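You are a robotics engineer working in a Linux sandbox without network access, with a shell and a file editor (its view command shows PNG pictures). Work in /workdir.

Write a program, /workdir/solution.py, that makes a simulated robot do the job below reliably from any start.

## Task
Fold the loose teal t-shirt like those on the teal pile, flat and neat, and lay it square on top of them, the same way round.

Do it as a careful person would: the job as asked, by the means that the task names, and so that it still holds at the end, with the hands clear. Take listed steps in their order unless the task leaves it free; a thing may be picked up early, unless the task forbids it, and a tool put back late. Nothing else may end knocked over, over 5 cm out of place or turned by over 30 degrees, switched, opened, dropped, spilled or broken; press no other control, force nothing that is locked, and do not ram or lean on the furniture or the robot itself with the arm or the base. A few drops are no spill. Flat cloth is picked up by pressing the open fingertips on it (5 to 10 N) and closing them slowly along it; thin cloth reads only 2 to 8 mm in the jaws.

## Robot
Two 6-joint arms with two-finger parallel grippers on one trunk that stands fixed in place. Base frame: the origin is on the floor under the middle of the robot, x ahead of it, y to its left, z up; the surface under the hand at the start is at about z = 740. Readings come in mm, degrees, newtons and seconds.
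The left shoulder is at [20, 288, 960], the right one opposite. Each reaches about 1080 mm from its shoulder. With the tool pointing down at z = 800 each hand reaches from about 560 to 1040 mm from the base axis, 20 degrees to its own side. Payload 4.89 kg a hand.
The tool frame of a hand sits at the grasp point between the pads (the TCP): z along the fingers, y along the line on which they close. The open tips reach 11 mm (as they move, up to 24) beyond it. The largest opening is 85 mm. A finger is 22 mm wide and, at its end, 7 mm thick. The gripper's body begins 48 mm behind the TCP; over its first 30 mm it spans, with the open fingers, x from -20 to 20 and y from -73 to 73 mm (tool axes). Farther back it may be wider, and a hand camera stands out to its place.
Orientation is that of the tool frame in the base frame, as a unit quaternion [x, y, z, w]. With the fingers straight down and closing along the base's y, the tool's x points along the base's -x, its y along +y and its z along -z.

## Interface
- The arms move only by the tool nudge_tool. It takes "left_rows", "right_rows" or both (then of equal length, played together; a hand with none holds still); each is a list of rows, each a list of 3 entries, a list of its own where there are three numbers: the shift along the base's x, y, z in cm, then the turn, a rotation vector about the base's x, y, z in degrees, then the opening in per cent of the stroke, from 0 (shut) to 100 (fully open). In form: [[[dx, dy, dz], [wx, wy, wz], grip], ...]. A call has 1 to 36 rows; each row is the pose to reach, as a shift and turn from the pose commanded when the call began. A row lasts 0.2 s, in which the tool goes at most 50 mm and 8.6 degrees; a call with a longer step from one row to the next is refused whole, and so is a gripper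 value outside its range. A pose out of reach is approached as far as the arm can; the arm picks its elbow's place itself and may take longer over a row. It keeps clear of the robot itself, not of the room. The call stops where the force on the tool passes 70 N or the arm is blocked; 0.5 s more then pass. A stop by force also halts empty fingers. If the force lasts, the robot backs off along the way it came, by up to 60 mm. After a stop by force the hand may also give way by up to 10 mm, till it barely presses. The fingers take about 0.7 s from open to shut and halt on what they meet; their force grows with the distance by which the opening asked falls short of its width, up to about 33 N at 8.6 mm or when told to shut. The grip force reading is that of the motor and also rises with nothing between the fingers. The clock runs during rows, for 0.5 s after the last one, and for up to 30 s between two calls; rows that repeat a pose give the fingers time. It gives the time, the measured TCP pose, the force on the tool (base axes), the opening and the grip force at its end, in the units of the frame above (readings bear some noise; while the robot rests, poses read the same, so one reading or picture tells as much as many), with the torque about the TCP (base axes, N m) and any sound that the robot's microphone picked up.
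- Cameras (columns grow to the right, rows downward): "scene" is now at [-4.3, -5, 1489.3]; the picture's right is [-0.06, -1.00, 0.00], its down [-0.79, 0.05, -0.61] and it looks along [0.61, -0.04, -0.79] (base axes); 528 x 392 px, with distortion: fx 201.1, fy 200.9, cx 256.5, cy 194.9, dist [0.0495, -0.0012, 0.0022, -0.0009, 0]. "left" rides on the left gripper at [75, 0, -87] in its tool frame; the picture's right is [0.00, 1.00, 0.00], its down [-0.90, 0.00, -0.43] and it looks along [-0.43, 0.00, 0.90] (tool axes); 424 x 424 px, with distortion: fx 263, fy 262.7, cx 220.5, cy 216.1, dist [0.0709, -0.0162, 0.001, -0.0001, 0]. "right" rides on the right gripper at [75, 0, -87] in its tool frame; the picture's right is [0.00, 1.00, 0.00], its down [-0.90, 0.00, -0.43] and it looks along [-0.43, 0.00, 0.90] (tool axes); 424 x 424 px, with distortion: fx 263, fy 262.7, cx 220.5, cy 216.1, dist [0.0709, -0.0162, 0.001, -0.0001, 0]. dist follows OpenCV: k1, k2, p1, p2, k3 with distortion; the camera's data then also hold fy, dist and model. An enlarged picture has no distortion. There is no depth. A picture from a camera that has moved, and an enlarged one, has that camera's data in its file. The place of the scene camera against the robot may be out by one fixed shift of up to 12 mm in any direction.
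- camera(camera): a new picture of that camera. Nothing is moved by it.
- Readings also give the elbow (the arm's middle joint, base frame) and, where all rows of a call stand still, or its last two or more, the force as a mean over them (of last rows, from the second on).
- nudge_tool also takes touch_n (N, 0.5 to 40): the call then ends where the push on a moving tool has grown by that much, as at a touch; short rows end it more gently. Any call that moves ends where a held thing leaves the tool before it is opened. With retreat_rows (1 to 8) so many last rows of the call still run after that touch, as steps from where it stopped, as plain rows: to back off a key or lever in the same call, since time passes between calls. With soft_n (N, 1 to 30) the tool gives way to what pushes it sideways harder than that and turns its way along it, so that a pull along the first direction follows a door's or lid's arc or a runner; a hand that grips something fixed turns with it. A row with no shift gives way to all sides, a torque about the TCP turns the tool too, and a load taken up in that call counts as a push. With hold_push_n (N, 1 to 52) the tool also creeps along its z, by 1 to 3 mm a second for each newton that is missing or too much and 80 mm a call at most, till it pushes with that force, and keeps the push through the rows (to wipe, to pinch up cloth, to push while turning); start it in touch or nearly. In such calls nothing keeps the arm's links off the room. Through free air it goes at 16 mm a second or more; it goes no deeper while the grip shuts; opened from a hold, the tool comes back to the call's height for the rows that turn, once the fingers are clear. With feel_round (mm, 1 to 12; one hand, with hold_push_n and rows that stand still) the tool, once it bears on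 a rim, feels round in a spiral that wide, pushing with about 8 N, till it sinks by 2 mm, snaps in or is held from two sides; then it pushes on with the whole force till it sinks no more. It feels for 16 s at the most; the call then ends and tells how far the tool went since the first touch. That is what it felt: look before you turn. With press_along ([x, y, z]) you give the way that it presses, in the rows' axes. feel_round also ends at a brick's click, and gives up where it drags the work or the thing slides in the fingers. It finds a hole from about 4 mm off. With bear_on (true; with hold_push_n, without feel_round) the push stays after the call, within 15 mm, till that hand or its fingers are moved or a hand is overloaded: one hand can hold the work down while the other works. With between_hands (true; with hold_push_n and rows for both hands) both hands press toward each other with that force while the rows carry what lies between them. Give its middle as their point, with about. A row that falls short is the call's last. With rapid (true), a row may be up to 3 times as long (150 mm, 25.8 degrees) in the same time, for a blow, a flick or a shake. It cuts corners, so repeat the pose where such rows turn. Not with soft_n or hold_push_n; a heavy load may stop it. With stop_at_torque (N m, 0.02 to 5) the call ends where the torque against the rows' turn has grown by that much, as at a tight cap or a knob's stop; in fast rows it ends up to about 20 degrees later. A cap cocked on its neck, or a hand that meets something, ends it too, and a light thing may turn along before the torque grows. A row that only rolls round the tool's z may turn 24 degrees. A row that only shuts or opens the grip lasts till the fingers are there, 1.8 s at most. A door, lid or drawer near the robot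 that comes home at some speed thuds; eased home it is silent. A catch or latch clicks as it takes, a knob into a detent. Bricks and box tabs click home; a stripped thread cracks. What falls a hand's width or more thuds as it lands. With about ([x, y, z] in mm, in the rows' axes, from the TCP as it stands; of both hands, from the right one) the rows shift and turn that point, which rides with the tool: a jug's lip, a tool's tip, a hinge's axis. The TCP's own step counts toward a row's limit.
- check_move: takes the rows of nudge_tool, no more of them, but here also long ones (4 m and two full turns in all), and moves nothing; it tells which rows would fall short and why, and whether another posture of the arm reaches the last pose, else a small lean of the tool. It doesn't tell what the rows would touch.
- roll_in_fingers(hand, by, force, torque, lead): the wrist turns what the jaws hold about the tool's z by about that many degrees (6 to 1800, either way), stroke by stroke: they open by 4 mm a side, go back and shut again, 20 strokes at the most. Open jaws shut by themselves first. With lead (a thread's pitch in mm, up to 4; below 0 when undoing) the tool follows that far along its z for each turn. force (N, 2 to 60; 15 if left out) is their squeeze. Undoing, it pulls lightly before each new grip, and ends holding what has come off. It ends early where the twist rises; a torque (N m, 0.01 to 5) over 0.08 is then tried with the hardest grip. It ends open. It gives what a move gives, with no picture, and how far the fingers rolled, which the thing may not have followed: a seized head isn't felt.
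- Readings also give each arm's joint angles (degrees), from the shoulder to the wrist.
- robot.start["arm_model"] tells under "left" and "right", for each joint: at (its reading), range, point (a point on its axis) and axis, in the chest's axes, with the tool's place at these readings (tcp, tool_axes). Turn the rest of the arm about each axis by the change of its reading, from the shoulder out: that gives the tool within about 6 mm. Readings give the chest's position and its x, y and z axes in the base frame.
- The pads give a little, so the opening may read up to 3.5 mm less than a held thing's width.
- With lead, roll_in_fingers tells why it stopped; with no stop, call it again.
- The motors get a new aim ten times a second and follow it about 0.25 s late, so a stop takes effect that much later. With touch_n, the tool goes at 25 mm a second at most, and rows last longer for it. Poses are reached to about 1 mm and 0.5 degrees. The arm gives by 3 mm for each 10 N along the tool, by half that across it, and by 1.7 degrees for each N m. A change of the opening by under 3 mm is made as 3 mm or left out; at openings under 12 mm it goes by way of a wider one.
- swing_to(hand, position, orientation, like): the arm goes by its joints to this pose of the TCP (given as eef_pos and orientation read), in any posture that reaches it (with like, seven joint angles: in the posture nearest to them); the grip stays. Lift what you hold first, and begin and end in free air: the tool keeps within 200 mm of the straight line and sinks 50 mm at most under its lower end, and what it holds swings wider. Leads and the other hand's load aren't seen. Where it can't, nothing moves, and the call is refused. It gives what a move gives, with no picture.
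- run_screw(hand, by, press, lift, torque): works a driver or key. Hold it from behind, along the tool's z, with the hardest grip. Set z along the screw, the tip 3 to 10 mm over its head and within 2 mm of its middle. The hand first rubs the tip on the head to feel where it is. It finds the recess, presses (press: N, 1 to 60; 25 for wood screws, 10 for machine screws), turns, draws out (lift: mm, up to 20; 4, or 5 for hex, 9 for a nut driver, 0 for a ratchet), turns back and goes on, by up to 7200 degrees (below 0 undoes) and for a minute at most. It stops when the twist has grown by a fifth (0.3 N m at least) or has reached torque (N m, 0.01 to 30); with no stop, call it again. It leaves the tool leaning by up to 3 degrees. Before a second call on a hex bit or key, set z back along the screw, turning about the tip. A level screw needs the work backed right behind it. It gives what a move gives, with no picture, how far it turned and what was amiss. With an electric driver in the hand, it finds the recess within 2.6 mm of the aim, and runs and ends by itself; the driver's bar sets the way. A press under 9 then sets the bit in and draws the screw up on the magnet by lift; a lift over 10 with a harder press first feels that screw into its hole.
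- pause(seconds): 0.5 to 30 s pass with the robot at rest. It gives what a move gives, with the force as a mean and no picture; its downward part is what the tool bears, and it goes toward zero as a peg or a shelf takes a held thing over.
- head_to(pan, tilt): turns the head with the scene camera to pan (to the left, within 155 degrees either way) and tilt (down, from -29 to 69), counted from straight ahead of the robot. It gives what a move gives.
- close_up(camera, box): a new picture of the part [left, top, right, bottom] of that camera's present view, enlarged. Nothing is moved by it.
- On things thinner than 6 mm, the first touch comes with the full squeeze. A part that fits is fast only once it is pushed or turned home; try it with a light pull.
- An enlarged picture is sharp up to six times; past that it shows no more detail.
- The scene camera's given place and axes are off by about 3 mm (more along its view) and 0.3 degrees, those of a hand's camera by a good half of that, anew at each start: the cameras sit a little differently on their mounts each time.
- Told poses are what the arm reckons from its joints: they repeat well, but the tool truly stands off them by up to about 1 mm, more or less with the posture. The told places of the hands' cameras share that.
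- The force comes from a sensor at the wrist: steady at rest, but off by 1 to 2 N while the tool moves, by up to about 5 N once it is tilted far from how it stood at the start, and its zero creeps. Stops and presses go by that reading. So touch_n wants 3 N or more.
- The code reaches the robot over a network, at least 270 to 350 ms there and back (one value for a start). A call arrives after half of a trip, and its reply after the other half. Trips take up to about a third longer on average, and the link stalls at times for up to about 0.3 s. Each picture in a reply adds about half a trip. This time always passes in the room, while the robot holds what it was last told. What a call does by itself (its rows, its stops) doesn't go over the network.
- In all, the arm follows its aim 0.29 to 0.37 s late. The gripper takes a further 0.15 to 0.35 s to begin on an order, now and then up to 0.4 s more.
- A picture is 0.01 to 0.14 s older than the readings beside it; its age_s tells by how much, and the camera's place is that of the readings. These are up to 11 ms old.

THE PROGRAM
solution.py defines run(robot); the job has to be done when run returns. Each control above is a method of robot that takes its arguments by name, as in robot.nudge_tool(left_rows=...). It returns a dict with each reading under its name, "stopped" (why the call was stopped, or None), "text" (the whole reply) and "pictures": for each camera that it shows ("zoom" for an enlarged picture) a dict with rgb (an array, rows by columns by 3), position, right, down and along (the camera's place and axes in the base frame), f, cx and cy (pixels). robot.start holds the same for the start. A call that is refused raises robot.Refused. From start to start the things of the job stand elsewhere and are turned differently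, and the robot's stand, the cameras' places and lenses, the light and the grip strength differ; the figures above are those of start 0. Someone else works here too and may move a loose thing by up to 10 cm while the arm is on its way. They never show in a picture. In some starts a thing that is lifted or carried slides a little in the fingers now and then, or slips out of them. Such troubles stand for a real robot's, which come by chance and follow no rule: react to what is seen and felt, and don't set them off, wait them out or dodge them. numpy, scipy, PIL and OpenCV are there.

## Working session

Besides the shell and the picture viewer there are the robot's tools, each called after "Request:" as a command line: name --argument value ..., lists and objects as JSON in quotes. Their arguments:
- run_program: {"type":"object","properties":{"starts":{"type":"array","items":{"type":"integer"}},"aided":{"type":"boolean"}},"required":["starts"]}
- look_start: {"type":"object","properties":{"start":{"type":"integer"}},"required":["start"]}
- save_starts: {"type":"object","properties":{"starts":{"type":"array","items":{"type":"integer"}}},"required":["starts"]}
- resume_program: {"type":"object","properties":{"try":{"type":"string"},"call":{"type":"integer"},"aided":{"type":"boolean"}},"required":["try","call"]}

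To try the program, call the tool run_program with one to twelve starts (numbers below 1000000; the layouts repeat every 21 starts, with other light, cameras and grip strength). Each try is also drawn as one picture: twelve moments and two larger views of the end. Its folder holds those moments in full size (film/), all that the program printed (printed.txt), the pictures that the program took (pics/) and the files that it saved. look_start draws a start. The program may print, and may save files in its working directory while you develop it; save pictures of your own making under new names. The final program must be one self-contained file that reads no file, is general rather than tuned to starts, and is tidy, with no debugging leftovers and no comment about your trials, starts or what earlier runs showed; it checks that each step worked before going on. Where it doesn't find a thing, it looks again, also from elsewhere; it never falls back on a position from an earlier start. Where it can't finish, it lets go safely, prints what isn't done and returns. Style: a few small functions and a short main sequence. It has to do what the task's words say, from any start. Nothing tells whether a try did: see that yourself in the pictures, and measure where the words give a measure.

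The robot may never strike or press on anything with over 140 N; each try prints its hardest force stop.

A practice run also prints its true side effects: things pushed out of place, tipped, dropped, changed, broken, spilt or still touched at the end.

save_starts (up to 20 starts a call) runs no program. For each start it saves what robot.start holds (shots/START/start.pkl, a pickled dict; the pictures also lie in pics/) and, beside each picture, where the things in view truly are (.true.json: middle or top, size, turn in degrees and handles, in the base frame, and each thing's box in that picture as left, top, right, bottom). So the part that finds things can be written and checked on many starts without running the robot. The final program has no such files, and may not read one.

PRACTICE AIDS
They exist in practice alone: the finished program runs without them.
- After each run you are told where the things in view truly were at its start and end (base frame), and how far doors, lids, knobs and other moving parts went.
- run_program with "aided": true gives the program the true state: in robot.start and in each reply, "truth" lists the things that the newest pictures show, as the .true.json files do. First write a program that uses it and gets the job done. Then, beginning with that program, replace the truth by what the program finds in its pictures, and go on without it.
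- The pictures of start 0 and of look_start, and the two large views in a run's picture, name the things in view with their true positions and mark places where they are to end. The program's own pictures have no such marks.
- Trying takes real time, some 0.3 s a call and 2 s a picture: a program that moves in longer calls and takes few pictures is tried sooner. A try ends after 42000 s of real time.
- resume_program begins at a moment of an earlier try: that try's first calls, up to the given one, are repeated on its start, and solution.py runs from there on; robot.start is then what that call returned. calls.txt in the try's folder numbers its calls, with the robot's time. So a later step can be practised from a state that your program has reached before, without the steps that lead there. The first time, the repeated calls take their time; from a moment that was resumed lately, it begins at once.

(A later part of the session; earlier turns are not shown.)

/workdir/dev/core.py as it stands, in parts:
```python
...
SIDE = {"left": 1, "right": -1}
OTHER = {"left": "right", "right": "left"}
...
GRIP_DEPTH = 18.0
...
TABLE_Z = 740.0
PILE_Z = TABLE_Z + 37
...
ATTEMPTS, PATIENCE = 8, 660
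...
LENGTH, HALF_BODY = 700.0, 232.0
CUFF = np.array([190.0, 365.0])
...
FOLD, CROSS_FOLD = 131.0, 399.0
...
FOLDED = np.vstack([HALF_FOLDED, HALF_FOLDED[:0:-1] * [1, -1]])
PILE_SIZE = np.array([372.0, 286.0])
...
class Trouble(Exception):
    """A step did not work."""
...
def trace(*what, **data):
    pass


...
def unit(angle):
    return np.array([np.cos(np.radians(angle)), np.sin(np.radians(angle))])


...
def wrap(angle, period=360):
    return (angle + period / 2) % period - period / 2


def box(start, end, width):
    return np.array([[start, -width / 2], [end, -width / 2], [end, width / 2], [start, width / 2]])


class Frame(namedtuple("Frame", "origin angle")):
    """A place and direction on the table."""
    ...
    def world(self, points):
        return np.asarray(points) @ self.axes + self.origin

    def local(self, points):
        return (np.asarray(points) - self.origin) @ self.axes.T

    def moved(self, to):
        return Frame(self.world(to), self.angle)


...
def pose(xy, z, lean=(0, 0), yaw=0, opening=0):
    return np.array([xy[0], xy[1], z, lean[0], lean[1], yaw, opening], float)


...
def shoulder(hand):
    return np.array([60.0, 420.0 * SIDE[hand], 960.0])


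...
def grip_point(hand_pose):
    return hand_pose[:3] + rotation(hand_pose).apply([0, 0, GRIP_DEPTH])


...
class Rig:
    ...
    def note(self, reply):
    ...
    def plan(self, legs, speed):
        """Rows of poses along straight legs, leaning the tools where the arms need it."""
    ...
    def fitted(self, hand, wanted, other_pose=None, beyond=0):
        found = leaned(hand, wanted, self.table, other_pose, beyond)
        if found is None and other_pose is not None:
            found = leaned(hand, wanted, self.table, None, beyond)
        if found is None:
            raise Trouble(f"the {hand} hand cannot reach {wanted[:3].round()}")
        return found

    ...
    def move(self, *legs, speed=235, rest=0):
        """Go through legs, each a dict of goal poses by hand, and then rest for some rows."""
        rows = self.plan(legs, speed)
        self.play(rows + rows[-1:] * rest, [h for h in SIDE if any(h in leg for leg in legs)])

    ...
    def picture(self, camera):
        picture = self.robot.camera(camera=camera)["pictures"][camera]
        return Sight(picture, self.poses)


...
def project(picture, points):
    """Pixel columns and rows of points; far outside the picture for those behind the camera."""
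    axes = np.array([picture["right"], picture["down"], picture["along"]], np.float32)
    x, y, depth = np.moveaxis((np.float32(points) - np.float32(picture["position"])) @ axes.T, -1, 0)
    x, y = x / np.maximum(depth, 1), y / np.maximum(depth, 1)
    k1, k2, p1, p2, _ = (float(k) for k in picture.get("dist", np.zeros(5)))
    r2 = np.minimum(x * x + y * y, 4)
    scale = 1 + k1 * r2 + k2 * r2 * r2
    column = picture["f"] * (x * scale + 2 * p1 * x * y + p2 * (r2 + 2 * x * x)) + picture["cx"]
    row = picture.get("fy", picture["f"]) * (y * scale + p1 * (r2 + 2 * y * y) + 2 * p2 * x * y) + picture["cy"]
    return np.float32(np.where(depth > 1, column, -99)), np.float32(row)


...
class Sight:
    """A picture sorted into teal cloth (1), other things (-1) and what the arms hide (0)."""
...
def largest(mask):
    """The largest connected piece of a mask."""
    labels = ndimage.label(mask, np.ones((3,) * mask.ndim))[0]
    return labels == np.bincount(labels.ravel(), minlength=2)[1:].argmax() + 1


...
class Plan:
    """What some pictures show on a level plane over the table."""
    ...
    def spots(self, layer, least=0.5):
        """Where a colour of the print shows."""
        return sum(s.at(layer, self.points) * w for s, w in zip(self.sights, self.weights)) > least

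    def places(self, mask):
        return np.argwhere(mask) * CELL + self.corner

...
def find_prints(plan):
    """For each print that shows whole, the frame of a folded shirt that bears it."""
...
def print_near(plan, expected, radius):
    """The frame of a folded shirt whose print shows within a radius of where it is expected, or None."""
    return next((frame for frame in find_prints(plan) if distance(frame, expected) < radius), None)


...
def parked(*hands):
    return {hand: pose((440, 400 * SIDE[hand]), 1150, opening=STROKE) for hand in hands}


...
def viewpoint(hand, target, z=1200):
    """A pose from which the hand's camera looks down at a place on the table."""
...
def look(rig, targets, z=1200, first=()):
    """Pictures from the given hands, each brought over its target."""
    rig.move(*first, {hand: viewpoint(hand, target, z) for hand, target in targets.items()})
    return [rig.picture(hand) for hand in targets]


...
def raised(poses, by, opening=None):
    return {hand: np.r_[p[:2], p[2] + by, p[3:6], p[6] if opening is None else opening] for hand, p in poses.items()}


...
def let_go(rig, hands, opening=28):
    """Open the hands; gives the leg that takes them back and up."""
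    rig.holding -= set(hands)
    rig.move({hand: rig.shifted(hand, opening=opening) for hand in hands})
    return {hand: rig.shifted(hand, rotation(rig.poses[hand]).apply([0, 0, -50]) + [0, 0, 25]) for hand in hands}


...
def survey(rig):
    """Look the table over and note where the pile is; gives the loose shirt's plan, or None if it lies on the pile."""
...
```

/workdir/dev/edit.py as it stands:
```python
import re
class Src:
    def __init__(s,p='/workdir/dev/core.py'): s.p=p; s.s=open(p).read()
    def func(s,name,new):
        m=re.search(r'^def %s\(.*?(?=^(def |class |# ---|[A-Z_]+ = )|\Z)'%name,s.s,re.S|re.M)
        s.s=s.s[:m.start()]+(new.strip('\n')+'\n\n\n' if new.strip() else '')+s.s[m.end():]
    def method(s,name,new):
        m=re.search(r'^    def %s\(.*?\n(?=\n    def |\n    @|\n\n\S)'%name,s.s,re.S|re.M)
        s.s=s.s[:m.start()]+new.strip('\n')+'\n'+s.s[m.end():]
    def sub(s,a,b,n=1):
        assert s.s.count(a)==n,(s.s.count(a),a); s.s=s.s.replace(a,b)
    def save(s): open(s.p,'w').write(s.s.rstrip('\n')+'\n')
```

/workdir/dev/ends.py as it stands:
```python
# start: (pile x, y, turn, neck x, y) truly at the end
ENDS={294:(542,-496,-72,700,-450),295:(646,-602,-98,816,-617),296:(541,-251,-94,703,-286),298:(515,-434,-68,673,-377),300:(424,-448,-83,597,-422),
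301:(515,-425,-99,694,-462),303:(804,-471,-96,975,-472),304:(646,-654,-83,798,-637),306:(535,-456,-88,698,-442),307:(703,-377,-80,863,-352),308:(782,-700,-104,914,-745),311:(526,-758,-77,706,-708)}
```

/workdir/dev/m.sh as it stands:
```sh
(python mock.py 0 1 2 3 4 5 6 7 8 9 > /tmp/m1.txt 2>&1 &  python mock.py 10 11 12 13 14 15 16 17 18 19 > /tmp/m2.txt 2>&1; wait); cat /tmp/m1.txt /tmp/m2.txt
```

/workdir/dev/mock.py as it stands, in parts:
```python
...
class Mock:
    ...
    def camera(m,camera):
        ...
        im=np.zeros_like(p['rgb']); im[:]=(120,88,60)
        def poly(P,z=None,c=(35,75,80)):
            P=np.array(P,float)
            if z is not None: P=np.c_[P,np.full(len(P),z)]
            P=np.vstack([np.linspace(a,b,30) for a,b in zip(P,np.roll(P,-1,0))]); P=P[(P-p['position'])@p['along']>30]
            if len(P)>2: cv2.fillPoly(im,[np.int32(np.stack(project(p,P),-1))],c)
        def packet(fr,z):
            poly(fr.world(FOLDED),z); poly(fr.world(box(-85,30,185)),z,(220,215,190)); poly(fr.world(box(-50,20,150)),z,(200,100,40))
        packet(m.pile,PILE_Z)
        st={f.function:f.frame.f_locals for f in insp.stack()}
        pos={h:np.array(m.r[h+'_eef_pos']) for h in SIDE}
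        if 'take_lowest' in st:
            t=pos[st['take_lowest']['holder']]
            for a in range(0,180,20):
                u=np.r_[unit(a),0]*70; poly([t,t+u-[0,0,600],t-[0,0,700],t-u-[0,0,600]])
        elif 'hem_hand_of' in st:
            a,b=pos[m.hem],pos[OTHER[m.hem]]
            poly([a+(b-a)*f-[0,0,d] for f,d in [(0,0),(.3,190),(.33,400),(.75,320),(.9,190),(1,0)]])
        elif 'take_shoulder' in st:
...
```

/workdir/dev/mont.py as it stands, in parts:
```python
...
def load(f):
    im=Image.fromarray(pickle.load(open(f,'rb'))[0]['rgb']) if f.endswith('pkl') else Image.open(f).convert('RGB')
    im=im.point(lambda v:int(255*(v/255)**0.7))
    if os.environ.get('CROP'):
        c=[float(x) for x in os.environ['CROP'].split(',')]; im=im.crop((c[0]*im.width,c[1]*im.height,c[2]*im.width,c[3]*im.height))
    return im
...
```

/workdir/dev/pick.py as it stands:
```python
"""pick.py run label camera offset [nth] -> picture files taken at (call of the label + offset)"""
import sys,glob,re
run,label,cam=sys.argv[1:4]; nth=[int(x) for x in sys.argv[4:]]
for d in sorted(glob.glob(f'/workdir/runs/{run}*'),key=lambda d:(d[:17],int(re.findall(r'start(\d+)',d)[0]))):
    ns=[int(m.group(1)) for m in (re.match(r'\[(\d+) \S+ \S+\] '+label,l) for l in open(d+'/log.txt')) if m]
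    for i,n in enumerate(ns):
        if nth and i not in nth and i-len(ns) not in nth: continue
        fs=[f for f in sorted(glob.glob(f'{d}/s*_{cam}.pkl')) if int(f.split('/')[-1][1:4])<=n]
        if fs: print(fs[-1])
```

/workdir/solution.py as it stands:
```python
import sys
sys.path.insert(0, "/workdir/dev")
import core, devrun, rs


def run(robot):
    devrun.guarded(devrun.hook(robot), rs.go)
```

```bash
cd /workdir/dev; grep -v '\]   \. ' ../runs/015_start303/log.txt | cut -c1-230 | sed -n 18,120p; grep -v '\]   \. ' ../runs/015_start301/log.txt | cut -c1-230 | sed -n 1,30p
```

```text
[40 115s 1] flap
[44 122s 1] both sides Frame([ 644. -314.],87.6) 0.00
[44 122s 1] strip [[-113.0, -118.0, -121.0, -120.0, -126.0, -131.0, -135.0], [121.0, 120.0, 121.0, 126.0, 130.0, 132.0, 141.0]]
[44 122s 1] half Frame([662. 106.],267.6) 369.70 65.97
[47 141s 1] flap
[50 148s 2] pile Frame([ 810. -475.],-4.7) Frame([ 810. -475.],-4.7) 0.88
[50 148s 2] push 1 195.00
[55 164s 2] pile Frame([ 820. -285.],-2.5) Frame([ 820. -286.],-2.3) 0.87
[55 164s 2] push 0 -129.80
[60 179s 3] pile Frame([ 687. -266.],-4.9) Frame([ 688. -267.],-4.6) 0.88
[62 184s 3] packet Frame([631.  33.],442.2) 0.00
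[62 184s 3] extent [[0.0, -5.0, -1.0], [345.0, 327.0, 325.0]] [[-137.0, -138.0, -136.0], [130.0, 138.0, 136.0]]
[64 194s 3] print [-10.3   7.5] 6.21
[64 194s 3] swing 24.32 {'left': 36.58030116327276, 'right': -0.10435319064167682}
[66 202s 3] over None
[67 207s 3] down
[70 216s 3] stacked [(array([-0.7, -2.5]), 5.301652470334943)] [-180.3 -158.8] [171.2 155.8]
[70 216s 3] TROUBLE the shirt sticks out over the pile
[73 222s 3] push 0 138.71
[78 235s 3] pile Frame([ 825. -278.],0.4) Frame([ 821. -284.],-4.8) 0.74
[78 235s 3] push 1 -191.98
[83 250s 3] pile Frame([ 801. -479.],-1.6) Frame([ 800. -483.],-5.9) 0.73
[86 253s 3] pile Frame([ 801. -479.],-1.4) Frame([ 799. -482.],-5.9) 0.75
[86 253s 3] survey 3.94
[96 278s 3] lowest [728.8  24.3 981.4] [729.6  20.1 981. ]
[98 287s 3] took
[106 305s 4] lowest [699.3 -49.1 996.7] [ 694.   -48.8 1001.7]
[108 312s 4] took
[108 312s 4] span 676.06
[111 319s 4] diagonal [  0  10  90 180 280 295 275 260 240 225 215 200 185 170 225 235 245 240 110   0] 1486.75 {'left': 153.4375, 'right': 239.375} 218.73
[119 338s 4] lowest [713.6  34.1 970.7] [713.5  34.5 970.8]
[121 344s 4] took
[121 344s 4] span 706.15
[124 350s 4] diagonal [  0   0  75 150 240 300 280 265 250 235 210 190 175 170 225 235 250 250 135   0] 1471.00 {'left': 128.75, 'right': 239.6875} 218.37
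[132 368s 4] lowest [720.3 -39.9 995.8] [720.4 -35.5 996.8]
[134 374s 4] took
[134 374s 4] span 680.45
[137 381s 4] diagonal [  0   0  75 150 235 300 280 260 240 225 265 245 220 195 190 195 205 210  75] 1459.25 {'left': 128.75, 'right': 206.875} 241.76
[145 399s 4] lowest [ 749.6   84.3 1001.2] [ 754.    79.8 1001. ]
[147 405s 4] took
[147 405s 4] span 683.05
[150 412s 4] diagonal [  0   0  65 135 210 280 270 250 235 275 265 245 225 200 180 190 200 200  80   0] 1426.25 {'left': 111.25, 'right': 198.75} 248.24
[150 412s 4] TROUBLE the shirt did not open out
[157 429s 4] pile Frame([ 798. -478.],-6.5) Frame([ 798. -479.],-5.9) 0.87
[157 429s 5] survey 561.62
[160 434s 5] tip [721.6 215.6] [724.1 216.2]
[167 454s 5] lowest [684.7 -20.  965.8] [684.8 -15.  965.7]
[169 462s 5] took
[169 462s 5] span 706.18
[172 469s 5] diagonal [  0   0  15  50 100 135 185 225 265 275 275 265 250 240 225 205 185 140  85  80] 1308.25 {'left': 42.5, 'right': 142.8125} 258.02
[180 489s 5] lowest [ 714.6   69.7 1011. ] [ 714.4   69.8 1010.9]
[182 498s 5] took
[182 498s 5] span 668.75
[185 505s 5] diagonal [  0   0  45 105 160 210 265 290 285 325 305 290 275 255 235 215 160  85  75] 1455.75 {'left': 87.1875, 'right': 190.9375} 295.31
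[189 518s 5] cuff [-112.1 -349.8] Frame([ 690. -312.],120.2) 0.91
[192 533s 5] hanging 648.01
[196 545s 5] spread Frame([ 854. -340.],97.1) 7.00
[196 545s 5] hem [ 682.8 -150. ] [array([-175.,  217.]), array([-190.,  219.]), array([-205.,  216.]), array([-220.,  212.])]
[199 561s 6] hanging 633.91
[200 566s 6] laid Frame([ 633. -309.],88.0) 622.54
[204 572s 6] both sides Frame([ 660. -308.],88.7) 550.75
[204 572s 6] one side Frame([ 648. -311.],91.1) 32.12
[207 586s 6] hanging 635.60
[208 591s 6] laid Frame([ 633. -309.],88.0) 624.08
[212 597s 6] both sides Frame([ 651. -321.],87.9) 714.19
[212 597s 6] one side Frame([ 640. -319.],86.3) 0.00
[212 597s 6] near edge [  7.   4.   5.   2.   4.  -5.  -8. -14.] 134.54 -0.39
[215 610s 6] flap
[219 617s 6] both sides Frame([ 649. -317.],87.1) 0.00
[219 617s 6] strip [[-123.0, -125.0, -125.0, -130.0, -135.0, -139.0, -141.0], [118.0, 123.0, 126.0, 131.0, 136.0, 139.0, 149.0]]
[219 617s 6] half Frame([670. 104.],267.1) 369.83 63.62
[222 633s 7] flap
[225 641s 7] pile Frame([ 798. -478.],-6.5) Frame([ 798. -478.],-6.7) 0.87
[225 641s 7] push 1 195.00
[230 657s 7] pile Frame([ 818. -289.],-5.3) Frame([ 817. -290.],-5.4) 0.87
[230 657s 7] push 0 -131.96
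[235 672s 8] pile Frame([ 684. -264.],-7.6) Frame([ 684. -266.],-7.5) 0.87
[237 676s 8] packet Frame([656.  25.],447.6) 0.00
[237 676s 8] extent [[-2.0, -3.0, 2.0], [356.0, 353.0, 352.0]] [[-138.0, -137.0, -140.0], [130.0, 134.0, 145.0]]
[239 687s 8] print [11.6  1.3] 2.17
[239 687s 8] swing 25.76 {'left': 30.600592023278328, 'right': -0.3941731504504734}
[241 695s 8] over None
[242 700s 8] down
[245 709s 8] stacked [(array([15.9,  8.2]), 9.145737647428689)] [-180.1 -141.9] [186.8 148.2]
[245 709s 8] push 0 142.37
[250 722s 8] pile Frame([ 844. -260.],4.5) Frame([ 841. -268.],-0.3) 0.80
[250 722s 8] push 1 -208.98
[255 738s 8] pile Frame([ 823. -467.],3.6) Frame([ 818. -476.],-2.4) 0.85
[255 738s 8] END ok
[0 0s 0] table (82.12372, Table(near=230, far=950, right=-800, left=410))
[3 2s 0] pile Frame([ 519. -425.],-10.6) Frame([ 521. -424.],-10.5) 0.76
[3 2s 0] survey 336.50
[6 8s 0] tip [340.8 -37.9] [344.2 -42.7]
[13 24s 0] lowest [ 653.3  -53.  1051. ] [ 649.4  -49.  1050.7]
[15 33s 0] took
[15 33s 0] span 673.45
[18 40s 0] diagonal [  0   0  20  50  85 120 160 200 240 245 285 275 245 230 200 170 135  80  80   0] 1169.00 {'left': 40.9375, 'right': 114.6875} 245.69
[26 57s 1] lowest [ 610.7   83.9 1051.6] [ 614.2   83.8 1051.4]
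[28 64s 1] took
[28 64s 1] span 677.14
[31 71s 1] diagonal [  0   0  25  65  95 135 175 215 255 265 245 225 210 185 155 130 105  75  80] 1077.75 {'left': 51.5625, 'right': 94.375} 232.30
[39 90s 1] lowest [ 550.3  -34.9 1041.1] [ 550.2  -34.9 1041. ]
[41 96s 1] took
[41 96s 1] span 684.51
[44 104s 1] diagonal [  0   0  20  55  85 120 320 355 345 340 330 325 310 295 290 240 215 165 100   0] 1582.25 {'left': 43.4375, 'right': 193.75} 332.75
[48 115s 1] cuff [ -85. -249.] Frame([ 613. -195.],133.7) 1.00
[51 126s 1] hanging 647.41
[55 139s 1] spread Frame([ 749. -273.],96.2) 0.06
[55 139s 1] hem [ 684.3 -150. ] [array([-171.,  233.]), array([-184.,  233.]), array([-210.,  233.]), array([-224.,  232.])]
[58 151s 1] hanging 632.31
[59 157s 1] laid Frame([ 446. -242.],88.0) 620.26
[63 163s 1] both sides Frame([ 460. -242.],89.9) 612.62
[63 163s 1] one side Frame([ 426. -249.],87.9) 22.19
[63 163s 1] near edge [27. 26. 27. 26. 23. 19. 13.  7.] 138.19 0.80
[66 176s 2] flap
[70 183s 2] both sides Frame([ 464. -233.],89.9) 0.00
[70 183s 2] strip [[-103.0, -108.0, -116.0, -121.0, -125.0, -133.0, -133.0], [122.0, 127.0, 127.0, 129.0, 130.0, 130.0, 135.0]]
[70 183s 2] half Frame([464. 188.],269.9) 370.22 98.70
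[73 202s 2] flap
```

```bash
cd /workdir/dev; cat > t22.py <<'E'
import sys,re,subprocess,pickle,numpy as np
from core import *
def W(f,z):
    p,poses,tab,truth=pickle.load(open(f,'rb')); plan=Plan([Sight(p,poses)],tab,z); prs=find_prints(plan)
    if not prs: return 0,0
    pr=min(prs,key=lambda pr:np.linalg.norm(pr.origin-np.array(p['position'][:2])))
    o=pr.local(plan.places(ndimage.binary_fill_holes(ndimage.binary_closing(plan.spots("orange",0.27),iterations=3))))
    o=o[np.linalg.norm(o,axis=1)<100]
    c=pr.local(plan.places(plan.spots("cream"))); c=c[(abs(c[:,1])<110)&(c[:,0]>-40)&(c[:,0]<60)]
    return round(float(o[:,1].std()*12**.5)), (np.ptp(np.percentile(c[:,1],[2,98])).round() if len(c) else 0)
out=[]
for run in sys.argv[1:]:
    for f in subprocess.run(['python','pick.py',run,'stacked','right','0'],capture_output=True,text=True).stdout.split():
        d=f.rsplit('/',1)[0]; L=open(d+'/log.txt').read(); L=L[:L.index('] packet')]
        n=int(re.findall(r'\[(\d+) \S+ \S+\] pile',L)[-1])
        a,b=W(f,797),W(f'{d}/s{n:03d}_right.pkl',777)
        out.append((round(a[0]/b[0],3),d[-3:],a,b,round(a[1]/max(b[1],1),3)))
for o in sorted(out): print(*o)
E
python t22.py 012 013 014 015
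```

```text
0.0 234 (0, 0) (153, np.float64(180.0)) 0.0
0.893 292 (133, np.float64(157.0)) (149, np.float64(176.0)) 0.892
0.906 304 (135, np.float64(158.0)) (149, np.float64(180.0)) 0.878
0.933 269 (140, np.float64(162.0)) (150, np.float64(179.0)) 0.905
0.939 311 (139, np.float64(164.0)) (148, np.float64(178.0)) 0.921
0.944 308 (135, np.float64(163.0)) (143, np.float64(179.0)) 0.911
0.947 248 (142, np.float64(165.0)) (150, np.float64(179.0)) 0.922
0.959 290 (141, np.float64(166.0)) (147, np.float64(177.0)) 0.938
0.96 291 (143, np.float64(169.0)) (149, np.float64(177.0)) 0.955
0.96 303 (145, np.float64(168.0)) (151, np.float64(180.0)) 0.933
0.966 295 (144, np.float64(169.0)) (149, np.float64(179.0)) 0.944
0.973 272 (146, np.float64(167.0)) (150, np.float64(179.0)) 0.933
0.973 307 (145, np.float64(168.0)) (149, np.float64(178.0)) 0.944
0.98 274 (145, np.float64(164.0)) (148, np.float64(179.0)) 0.916
0.98 300 (149, np.float64(171.0)) (152, np.float64(181.0)) 0.945
0.986 287 (146, np.float64(171.0)) (148, np.float64(180.0)) 0.95
0.987 260 (151, np.float64(172.0)) (153, np.float64(181.0)) 0.95
0.993 231 (150, np.float64(173.0)) (151, np.float64(179.0)) 0.966
0.993 238 (149, np.float64(174.0)) (150, np.float64(180.0)) 0.967
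0.993 252 (151, np.float64(175.0)) (152, np.float64(180.0)) 0.972
0.993 255 (148, np.float64(174.0)) (149, np.float64(179.0)) 0.972
0.993 263 (149, np.float64(175.0)) (150, np.float64(180.0)) 0.972
0.993 301 (149, np.float64(173.0)) (150, np.float64(179.0)) 0.966
1.0 257 (147, np.float64(168.0)) (147, np.float64(176.0)) 0.955
1.0 264 (149, np.float64(171.0)) (149, np.float64(178.0)) 0.961
1.007 298 (150, np.float64(173.0)) (149, np.float64(178.0)) 0.972
1.007 306 (147, np.float64(171.0)) (146, np.float64(177.0)) 0.966
1.013 237 (152, np.float64(175.0)) (150, np.float64(179.0)) 0.978
1.013 241 (152, np.float64(174.0)) (150, np.float64(178.0)) 0.978
1.013 249 (151, np.float64(173.0)) (149, np.float64(177.0)) 0.977
1.013 293 (152, np.float64(173.0)) (150, np.float64(179.0)) 0.966
1.013 294 (152, np.float64(176.0)) (150, np.float64(179.0)) 0.983
1.014 235 (149, np.float64(171.0)) (147, np.float64(177.0)) 0.966
1.014 288 (150, np.float64(174.0)) (148, np.float64(178.0)) 0.978
1.02 244 (153, np.float64(176.0)) (150, np.float64(179.0)) 0.983
1.021 267 (148, np.float64(171.0)) (145, np.float64(177.0)) 0.966
1.027 296 (151, np.float64(174.0)) (147, np.float64(177.0)) 0.983
1.034 289 (153, np.float64(178.0)) (148, np.float64(176.0)) 1.011
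1.041 275 (153, np.float64(177.0)) (147, np.float64(177.0)) 1.0
1.049 233 (151, np.float64(175.0)) (144, np.float64(176.0)) 0.994
1.054 240 (155, np.float64(180.0)) (147, np.float64(179.0)) 1.006
1.125 253 (162, np.float64(171.0)) (144, np.float64(180.0)) 0.95
```

```bash
cd /workdir/dev; cat > e10.py <<'E'
from edit import Src
s=Src()
s.sub('ATTEMPTS, PATIENCE = 8, 660','ATTEMPTS, PATIENCE = 8, 750')
s.sub('FOLD, CROSS_FOLD = 131.0, 399.0','FOLD, CROSS_FOLD = 129.0, 399.0')
s.sub('[[54, 128], [LENGTH - 19, 150]','[[52, 123], [LENGTH - 19, 150]')
s.sub('FOLD + 0.022 * (along','FOLD + 0.029 * (along')
s.sub('HANG = CUFF[1] + FOLD + 50','HANG = CUFF[1] + FOLD + 52')
s.sub('PILE_SIZE = np.array([372.0, 286.0])','PILE_SIZE, PRINT_WIDTH = np.array([372.0, 286.0]), 178.0')
s.sub('PILE_Z = TABLE_Z + 37\n','PILE_Z, STACK_Z = TABLE_Z + 37, TABLE_Z + 57\n')
s.sub('''    def moved(self, to):
        return Frame(self.world(to), self.angle)
''','''    def moved(self, to, turn=0):
        return Frame(self.world(to), self.angle + turn)
''')
s.sub('''        self.pile = self.home = None
''','''        self.pile = self.home = self.pile_under_shirt = None
''')
s.sub('''def find_pile(plan, expected):''','''def print_width(plan, shirt):
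    """How wide a folded shirt's print looks; a pleat makes it narrower."""
    along, across = shirt.local(plan.places(plan.spots("cream"))).T
    across = across[(abs(along - 10) < 50) & (abs(across) < 110)]
    return np.ptp(np.percentile(across, [2, 98])) if len(across) else 0


def find_pile(plan, expected):''')
s.sub('''    plan = survey(rig)
    rig.note(''','''    plan, rig.pile_under_shirt = survey(rig), None
    rig.note(''')
s.func('look_at_pile','''
def pile_in_sight(rig, sight):
    """The pile's frame, told by its outline or, once the shirt lies on it, by that shirt's print; or None."""
    if not rig.pile_under_shirt:
        return find_pile(Plan([sight], rig.table, PILE_Z), rig.pile)
    shirt = print_near(Plan([sight], rig.table, STACK_Z), rig.pile, 160)
    trace("under", shirt, shirt and shirt.moved(*rig.pile_under_shirt))
    return shirt and shirt.moved(*rig.pile_under_shirt)


def look_at_pile(rig, first):
    """Look for the pile near where it should be and note its place; tell whether it was seen."""
    for shift in ([-20, 0], [-80, 50], [40, 50]):
        rig.move(*first, {**parked("left"), "right": viewpoint("right", rig.pile.origin + shift)})
        seen, first = pile_in_sight(rig, rig.picture("right")), []
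        if seen:
            rig.pile = seen
            return True
    return False
''')
s.func('check_stack','''
def check_stack(rig):
    """Let the shirt go and make sure that it lies smooth and square on the pile, print up, with nothing sticking out."""
    pile = rig.pile
    sights = look(rig, {"right": pile.origin - [20, 0]}, first=[let_go(rig, SIDE), parked("left")])
    top, rim = Plan(sights, rig.table, STACK_Z), Plan(sights, rig.table, PILE_Z + 4)
    shirt, cloth = print_near(top, pile, 45), pile.local(rim.places(largest(rim.cloth)))
    trace("stacked", [(pile.local(p.origin), wrap(p.angle - pile.angle)) for p in find_prints(top)], cloth.min(0), cloth.max(0),
          shirt and print_width(top, shirt), plan=rim, outline=pile.world(FOLDED), truth=True, shoot=["scene"], rig=rig)
    rig.pile_under_shirt = shirt and Frame(shirt.local(pile.origin), pile.angle - shirt.angle)
    if not shirt or abs(wrap(shirt.angle - pile.angle)) > 12:
        raise Trouble("the shirt does not lie square on the pile")
    if (abs(cloth) > PILE_SIZE / 2 + 22).any() or (np.ptp(cloth, axis=0) > PILE_SIZE + 25).any():
        raise Trouble("the shirt sticks out over the pile")
    if print_width(top, shirt) < PRINT_WIDTH - 18:
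        raise Trouble("the shirt has a pleat")
''')
s.func('turn_over','''
def turn_over(rig, line, arch, short, drop, height, drag=0, stretch=0):
    """Carry the pinched cloth over a fold line, whose frame points to the hands; on a slip, lay it back and tell so.

    The hands rise by a share (arch) of their distance from the line, stop short of their mirror image and drop to a
    height over the table. First they drag the whole shirt toward them and stretch the cloth between them, if asked.
    """
    starts, pulled, peaks, ends = dict(rig.poses), {}, {}, {}
    grips = {hand: line.local(grip_point(start)[:2]) for hand, start in starts.items()}
    apart = {hand: np.sign(grips[hand] - grips[OTHER[hand]])[1] * stretch / 2 for hand in SIDE}
    landings = {hand: line.world([short + drag - out, across + apart[hand]]) for hand, (out, across) in grips.items()}
    for hand in sorted(SIDE, key=lambda h: -np.linalg.norm(landings[h] - shoulder(h)[:2])):
        pull, out = pose([drag, apart[hand]] @ line.axes, 0), grips[hand][0]
        start, wanted = starts[hand] + pull, pose(landings[hand], TABLE_Z + height, 30 * unit(line.angle), starts[hand][5])
        ends[hand] = rig.fitted(hand, wanted, ends.get(OTHER[hand]), GRIP_DEPTH)
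        pulled[hand] = start - 0.2 * pull
        peaks[hand] = start + (ends[hand] - start) * out / (2 * out - short) + pose((0, 0), arch * out)
    try:
        rig.move(raised(starts, 12), raised(pulled, 20 + drag / 2), peaks, raised(ends, drop), ends, speed=170)
    except Slip:
        rig.holding.clear()
        halfway = {hand: (starts[hand] + rig.poses[hand]) / 2 for hand in SIDE}
        rig.move(raised(halfway, np.linalg.norm((halfway["left"] - starts["left"])[:2]) / 2), raised(starts, 6), speed=170)
        return False
    trace("flap", shoot=["scene"], rig=rig, truth=True)
    return True
''')
s.sub('height=32, drag=drag)','height=32, drag=drag, stretch=10)')
s.save()
E
python e10.py; diff core_v15.py core.py | head -150; grep -n 'FOLD\b' core.py
```

```text
24c24
< PILE_Z = TABLE_Z + 37
---
> PILE_Z, STACK_Z = TABLE_Z + 37, TABLE_Z + 57
26c26
< ATTEMPTS, PATIENCE = 8, 660
---
> ATTEMPTS, PATIENCE = 8, 750
33,35c33,35
< FOLD, CROSS_FOLD = 131.0, 399.0
< SHOULDER_HOLD, HEM_HOLD, CORNER_HOLD = np.array([[54, 128], [LENGTH - 19, 150], [LENGTH - 16, HALF_BODY - 25]])
< HANG = CUFF[1] + FOLD + 50
---
> FOLD, CROSS_FOLD = 129.0, 399.0
> SHOULDER_HOLD, HEM_HOLD, CORNER_HOLD = np.array([[52, 123], [LENGTH - 19, 150], [LENGTH - 16, HALF_BODY - 25]])
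> HANG = CUFF[1] + FOLD + 52
40c40
< PILE_SIZE = np.array([372.0, 286.0])
---
> PILE_SIZE, PRINT_WIDTH = np.array([372.0, 286.0]), 178.0
90,91c90,91
<     def moved(self, to):
<         return Frame(self.world(to), self.angle)
---
>     def moved(self, to, turn=0):
>         return Frame(self.world(to), self.angle + turn)
215c215
<         self.pile = self.home = None
---
>         self.pile = self.home = self.pile_under_shirt = None
499a500,506
> def print_width(plan, shirt):
>     """How wide a folded shirt's print looks; a pleat makes it narrower."""
>     along, across = shirt.local(plan.places(plan.spots("cream"))).T
>     across = across[(abs(along - 10) < 50) & (abs(across) < 110)]
>     return np.ptp(np.percentile(across, [2, 98])) if len(across) else 0
> 
> 
788c795
<     plan = survey(rig)
---
>     plan, rig.pile_under_shirt = survey(rig), None
938c945
< def turn_over(rig, line, arch, short, drop, height, drag=0):
---
> def turn_over(rig, line, arch, short, drop, height, drag=0, stretch=0):
942c949
<     height over the table. With a drag, the whole shirt is first pulled that far toward the hands.
---
>     height over the table. First they drag the whole shirt toward them and stretch the cloth between them, if asked.
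945d951
<     pull = pose(drag * unit(line.angle), 0)
947c953,954
<     landings = {hand: line.world([short + drag - out, across]) for hand, (out, across) in grips.items()}
---
>     apart = {hand: np.sign(grips[hand] - grips[OTHER[hand]])[1] * stretch / 2 for hand in SIDE}
>     landings = {hand: line.world([short + drag - out, across + apart[hand]]) for hand, (out, across) in grips.items()}
949,950c956,957
<         start, out = starts[hand] + pull, grips[hand][0]
<         wanted = pose(landings[hand], TABLE_Z + height, 30 * unit(line.angle), start[5])
---
>         pull, out = pose([drag, apart[hand]] @ line.axes, 0), grips[hand][0]
>         start, wanted = starts[hand] + pull, pose(landings[hand], TABLE_Z + height, 30 * unit(line.angle), starts[hand][5])
967c974
<     return FOLD + 0.022 * (along - CROSS_FOLD)
---
>     return FOLD + 0.029 * (along - CROSS_FOLD)
1010c1017
<             and turn_over(rig, line, arch=0.8, short=75, drop=30, height=32, drag=drag)):
---
>             and turn_over(rig, line, arch=0.8, short=75, drop=30, height=32, drag=drag, stretch=10)):
1040a1048,1056
> def pile_in_sight(rig, sight):
>     """The pile's frame, told by its outline or, once the shirt lies on it, by that shirt's print; or None."""
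>     if not rig.pile_under_shirt:
>         return find_pile(Plan([sight], rig.table, PILE_Z), rig.pile)
>     shirt = print_near(Plan([sight], rig.table, STACK_Z), rig.pile, 160)
>     trace("under", shirt, shirt and shirt.moved(*rig.pile_under_shirt))
>     return shirt and shirt.moved(*rig.pile_under_shirt)
> 
> 
1045c1061
<         seen, first = find_pile(Plan([rig.picture("right")], rig.table, PILE_Z), rig.pile), []
---
>         seen, first = pile_in_sight(rig, rig.picture("right")), []
1217c1233
<     """Let the shirt go and make sure that it lies square on the pile, print up, with nothing sticking out."""
---
>     """Let the shirt go and make sure that it lies smooth and square on the pile, print up, with nothing sticking out."""
1220,1223c1236,1240
<     plan = Plan(sights, rig.table, PILE_Z + 12)
<     shirt, cloth = print_near(plan, pile, 32), pile.local(plan.places(largest(plan.cloth)))
<     trace("stacked", [(pile.local(p.origin), wrap(p.angle - pile.angle)) for p in find_prints(plan)], cloth.min(0), cloth.max(0),
<           plan=plan, outline=pile.world(FOLDED), truth=True, shoot=["scene"], rig=rig)
---
>     top, rim = Plan(sights, rig.table, STACK_Z), Plan(sights, rig.table, PILE_Z + 4)
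>     shirt, cloth = print_near(top, pile, 45), pile.local(rim.places(largest(rim.cloth)))
>     trace("stacked", [(pile.local(p.origin), wrap(p.angle - pile.angle)) for p in find_prints(top)], cloth.min(0), cloth.max(0),
>           shirt and print_width(top, shirt), plan=rim, outline=pile.world(FOLDED), truth=True, shoot=["scene"], rig=rig)
>     rig.pile_under_shirt = shirt and Frame(shirt.local(pile.origin), pile.angle - shirt.angle)
1226c1243
<     if (abs(cloth) > PILE_SIZE / 2 + 20).any() or (np.ptp(cloth, axis=0) > PILE_SIZE + 25).any():
---
>     if (abs(cloth) > PILE_SIZE / 2 + 22).any() or (np.ptp(cloth, axis=0) > PILE_SIZE + 25).any():
1227a1245,1246
>     if print_width(top, shirt) < PRINT_WIDTH - 18:
>         raise Trouble("the shirt has a pleat")
33:FOLD, CROSS_FOLD = 129.0, 399.0
35:HANG = CUFF[1] + FOLD + 52
897:    frame = Frame(np.array([front + FOLD - 25, free_middle(rig) - side * LENGTH / 2]), side * (90 - bearing(HEM_HOLD - SHOULDER_HOLD)))
974:    return FOLD + 0.029 * (along - CROSS_FOLD)
1007:    line = Frame(frame.world([CROSS_FOLD + (22 if collar_right else -22), 0]), frame.angle + 180 * collar_right)
1160:    outline, edge = box(0, 320, 2 * FOLD + 16), plan.edge()
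```

```bash
cd /workdir/dev; for d in ../runs/015_start*; do echo "${d: -3} $(grep -m1 'near edge' $d/log.txt | cut -d']' -f2-) | $(grep -m1 '\] strip' $d/log.txt | cut -d' ' -f5- | sed 's/\.0//g')"; done; python meas.py 015 | cut -c1-200
```

```text
294  near edge [18. 20. 20. 15. 15. 15. 15. 10.] 137.28 1.02 | [[-122, -121, -123, -126, -130, -132, -132], [109, 117, 119, 127, 130, 130, 136]]
295  near edge [ 4.  8. 15. 15. 13.  9.  6. -7.] 135.24 0.53 | [[-125, -125, -128, -129, -129, -134, -137], [126, 125, 125, 127, 132, 134, 146]]
296  near edge [1. 6. 6. 6. 7. 7. 4. 2.] 128.09 1.27 | [[-123, -128, -129, -129, -136, -136, -139], [125, 124, 127, 132, 134, 136, 139]]
298  near edge [ 4. 10. 11. 10.  8.  7.  5.  1.] 132.48 0.83 | [[-124, -126, -129, -126, -131, -134, -134], [123, 124, 126, 131, 134, 131, 136]]
300  near edge [13. 16. 16. 14. 11.  9.  4.  2.] 139.55 0.16 | [[-122, -128, -128, -126, -131, -134, -134], [125, 125, 125, 132, 134, 133, 133]]
301  near edge [27. 26. 27. 26. 23. 19. 13.  7.] 138.19 0.80 | [[-103, -108, -116, -121, -125, -133, -133], [122, 127, 127, 129, 130, 130, 135]]
303  near edge [ 4. 11. 13. 13. 12.  9.  6.  3.] 133.42 0.94 | [[-113, -118, -121, -120, -126, -131, -135], [121, 120, 121, 126, 130, 132, 141]]
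304  near edge [10. 13. 12.  9.  8.  6.  4. -0.] 136.63 0.29 | [[-124, -129, -132, -129, -135, -135, -135], [126, 126, 129, 133, 133, 136, 136]]
306  near edge [ 5. 10. 14. 13. 13. 12. 11.  8.] 132.01 1.41 | [[-122, -129, -128, -126, -133, -140, -137], [123, 124, 127, 132, 135, 135, 138]]
307  near edge [13. 17. 21. 20. 19. 18. 22. 14.] 135.41 1.33 | [[-123, -123, -126, -121, -126, -134, -139], [120, 122, 125, 130, 132, 132, 144]]
308  near edge [ 2. 10. 13. 14. 14. 15. 13.  6.] 130.27 1.66 | [[-122, -126, -127, -128, -129, -132, -133], [125, 122, 123, 127, 129, 130, 139]]
311  near edge [ 9. 15. 17. 15.  8.  6.  7. -1.] 138.13 0.26 | [[-122, -123, -122, -119, -123, -124, -123], [121, 120, 121, 132, 130, 129, 135]]
start294 along -190.0 178.0 across -147.0 143.0 size [368. 291.] [(-143, 137), (-144, 131), (-143, 137), (-139, 142)] [([1.0, -9.0], 6.2)]
start295 along -189.0 187.0 across -138.0 143.0 size [376. 281.] [(-134, 133), (-134, 136), (-137, 142), (-134, 143)] [([15.0, 6.0], 4.5)]
start296 along -191.0 183.0 across -150.0 150.0 size [374. 300.] [(-134, 137), (-140, 138), (-148, 143), (-149, 150)] [([8.0, -13.0], -3.6)]
start298 along -192.0 182.0 across -150.0 164.0 size [374. 314.] [(-138, 139), (-141, 136), (-146, 157), (-143, 163)] [([7.0, -4.0], 1.5)]
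start300 along -184.0 186.0 across -148.0 154.0 size [370. 302.] [(-136, 136), (-145, 134), (-146, 147), (-142, 150)] [([14.0, 1.0], 6.3)]
start301 along -181.0 192.0 across -144.0 139.0 size [373. 283.] [(-134, 135), (-135, 131), (-140, 135), (-143, 138)] [([27.0, -6.0], 0.5)]
start303 along -182.0 174.0 across -161.0 158.0 size [355. 319.] [(-138, 133), (-148, 151), (-157, 154), (-160, 146)] [([-3.0, -3.0], 5.2)]
start304 along -180.0 174.0 across -153.0 150.0 size [355. 304.] [(-134, 141), (-145, 141), (-151, 147), (-150, 149)] [([4.0, -6.0], 0.6)]
start306 along -182.0 179.0 across -149.0 154.0 size [361. 303.] [(-133, 137), (-139, 142), (-147, 151), (-148, 154)] [([3.0, 7.0], 3.2)]
start307 along -189.0 178.0 across -138.0 140.0 size [367. 277.] [(-135, 138), (-137, 135), (-137, 137), (-135, 137)] [([12.0, 2.0], -1.2)]
start308 along -182.0 194.0 across -156.0 151.0 size [376. 308.] [(-141, 137), (-150, 136), (-154, 145), (-141, 151)] [([21.0, 6.0], 4.5)]
start311 along -187.0 197.0 across -139.0 140.0 size [384. 279.] [(-136, 132), (-135, 129), (-139, 136), (-134, 140)] [([28.0, -3.0], 4.6)]
```

```bash
cd /workdir/dev; sed -i 's/\[\[52, 123\], \[LENGTH - 19, 150\]/[[53, 126], [LENGTH - 19, 150]/; s/FOLD + 0.029 \* (along/FOLD + 0.03 * (along/' core.py
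python - <<'E'
import re
s=open('mock.py').read()
s=s.replace("        packet(m.pile,PILE_Z)\n","        packet(m.pile,PILE_Z)\n        if m.stacked: packet(m.pile,PILE_Z+8); poly(m.pile.world(box(-85,30,182)),STACK_Z,(220,215,190)); poly(m.pile.world(box(-50,20,150)),STACK_Z,(200,100,40))\n")
open('mock.py','w').write(s)
E
time (FACES=[0,1] sh m.sh | uniq)
cat > t23.py <<'E'
# print tracking on the recorded return pictures against the true end place
import sys,re,glob,pickle,numpy as np
from core import *
from ends import ENDS
for d in sorted(glob.glob('/workdir/runs/015_start*')):
    n=int(d[-3:]); L=open(d+'/log.txt').read(); k=int(re.findall(r'\[(\d+) \S+ \S+\] stacked',L)[-1])
    l=[l for l in L.split('\n') if re.match(r'\[\d+ .*\] pile',l) and int(l[1:].split()[0])<=k][-1]
    m=re.findall(r'Frame\(\[(.*?)\],(.*?)\)',l)[-1]; pile=Frame(np.array(m[0].split(),float),float(m[1]))
    fs=[f for f in sorted(glob.glob(d+'/s*_right.pkl')) if int(f.split('/')[-1][1:4])>=k-1]
    def S(f): p,poses,tab,_=pickle.load(open(f,'rb')); return [Sight(p,poses)],tab
    s,tab=S(fs[0]); top,rim=Plan(s,tab,STACK_Z),Plan(s,tab,PILE_Z+4); shirt=print_near(top,pile,45); cloth=pile.local(rim.places(largest(rim.cloth)))
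    under=Frame(shirt.local(pile.origin),pile.angle-shirt.angle)
    s,tab=S(fs[-1]); e=find_prints(Plan(s,tab,STACK_Z))[0].moved(*under); x,y,t=ENDS[n][:3]; T=Frame(np.array([x,y],float),t+90)
    print(n,len(fs),cloth.min(0).round(),cloth.max(0).round(),np.ptp(cloth,axis=0).round(),round(print_width(top,shirt)),'err',T.local(e.origin).round(),round(wrap(e.angle-T.angle),1))
E
python t23.py
```

```text
0 0 162 (28, 'bring_pile_near') r:turn_over(body)
0 1 184 (21, 'turn_over') r:look_at_pile(body)
1 0 push 1 255 push 0 -75 push 0 75 push 1 -255 218 (24, 'fold_in_half')
1 1 push 1 255 push 0 -75 push 0 75 push 1 -255 241 (35, 'fold_in_half')
2 0 161 (36, 'fold_in_half') r:turn_over(body) l:lay_away(toy y117 x441 z986)
2 1 181 (28, 'fold_in_half') l:look_at_shirt(body) r:turn_over(body)
3 0 161 (26, 'fold_in_half') l:look_at_shirt(body) l:hang_by_side(body)
3 1 185 (26, 'turn_over') r:turn_over(body)
4 0 162 (27, 'turn_over') l:lay_away(toy y115 x432 z969) r:turn_over(body)
4 1 185 (27, 'bring_pile_near') l:hang_by_side(toy y110 x485 z1012) l:lay_away(toy y112 x485 z972) r:turn_over(body)
5 0 push 1 150 push 1 -150 192 (25, 'fold_in_half') r:turn_over(body)
5 1 push 1 150 push 1 -150 214 (21, 'fold_in_half') l:fold_in_half(body)
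6 0 162 (22, 'check_stack') r:look_at_pile(body) r:check_stack(body) r:turn_over(body)
6 1 184 (22, 'check_stack') r:look_at_pile(body) r:check_stack(body) l:fold_in_half(body)
7 0 162 (34, 'fold_in_half') l:lay_away(toy y115 x428 z973) r:turn_over(body)
7 1 182 (28, 'bring_pile_near')
8 0 push 1 165 push 1 -165 191 (27, 'fold_in_half')
8 1 push 1 165 push 1 -165 216 (23, 'turn_over')
9 0 push 1 150 push 0 -165 push 0 165 push 1 -150 217 (31, 'fold_in_half') l:lay_away(toy y113 x441 z896) r:turn_over(body)
9 1 push 1 150 push 0 -165 push 0 165 push 1 -150 239 (14, 'lay_on_pile')
10 0 push 1 255 push 1 -255 192 (26, 'look_at_pile')
10 1 push 1 255 push 1 -255 217 (22, 'fold_in_half') l:turn_over(body)
11 0 push 1 90 push 1 -90 190 (25, 'fold_in_half') r:turn_over(body)
11 1 push 1 90 push 1 -90 213 (21, 'fold_in_half') l:fold_in_half(body)
12 0 163 (35, 'turn_over') r:turn_over(body) l:lay_away(toy y114 x422 z994)
12 1 186 (24, 'fold_in_half') r:look_at_pile(body) l:hang_by_side(toy y114 x480 z1006) l:lay_away(toy y117 x480 z967)
13 0 push 1 45 push 1 -45 190 (45, 'fold_in_half')
13 1 push 1 45 push 1 -45 213 (30, 'fold_in_half')
14 0 push 1 330 push 0 -254 push 0 255 push 1 -330 225 (26, 'turn_over')
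14 1 push 1 270 push 0 -300 push 0 300 push 1 -270 246 (27, 'turn_over')
15 0 push 1 30 push 1 -30 187 (27, 'fold_in_half') l:lay_away(toy y111 x410 z1001) l:hang_by_side(body)
15 1 push 1 30 push 1 -30 209 (28, 'turn_over') r:turn_over(body)
16 0 push 1 90 push 1 -90 189 (29, 'fold_in_half')
16 1 push 1 90 push 1 -90 211 (23, 'turn_over')
17 0 push 1 225 push 1 -225 196 (23, 'take_tip') r:look_at_shirt(body) l:turn_over(body) l:fold_in_half(body)
17 1 push 1 225 push 1 -225 218 (23, 'take_tip') r:look_at_shirt(body) l:turn_over(body)
18 0 160 (29, 'fold_in_half')
18 1 183 (25, 'turn_over') r:turn_over(body) r:look_at_pile(body)
19 0 159 (31, 'fold_in_half')
19 1 183 (29, 'bring_pile_near') r:turn_over(body)
294 1 [-190. -148.] [179. 144.] [370. 292.] 176 err [-2. -2.] -0.5
295 3 [-189. -138.] [189. 144.] [378. 282.] 169 err [ 1. -1.] 0.3
296 1 [-191. -150.] [186. 150.] [377. 300.] 174 err [0. 0.] -0.4
298 1 [-192. -151.] [184. 165.] [376. 315.] 173 err [-1.  0.] -0.3
300 1 [-185. -149.] [186. 154.] [371. 304.] 171 err [1. 1.] 0.0
301 3 [-181. -144.] [194. 139.] [375. 284.] 173 err [-1. -1.] 0.7
303 3 [-181. -143.] [192. 151.] [373. 295.] 172 err [-0. -3.] 0.5
304 2 [-180. -153.] [174. 151.] [355. 304.] 158 err [-0. -5.] 0.9
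306 1 [-182. -150.] [181. 154.] [364. 304.] 171 err [2. 1.] -0.4
307 2 [-189. -139.] [180. 140.] [369. 279.] 168 err [-1.  0.] 0.7
308 4 [-183. -157.] [194. 153.] [377. 309.] 163 err [-1.  1.] -0.0
311 3 [-188. -140.] [199. 141.] [387. 280.] 164 err [ 2. -3.] 1.5
real	0m35.454s
user	1m6.026s
sys	0m0.980s
```

```bash
cd /workdir/dev; cp core.py core_v16.py; python build.py rec
```

```text
1297 lines, longest 136
```

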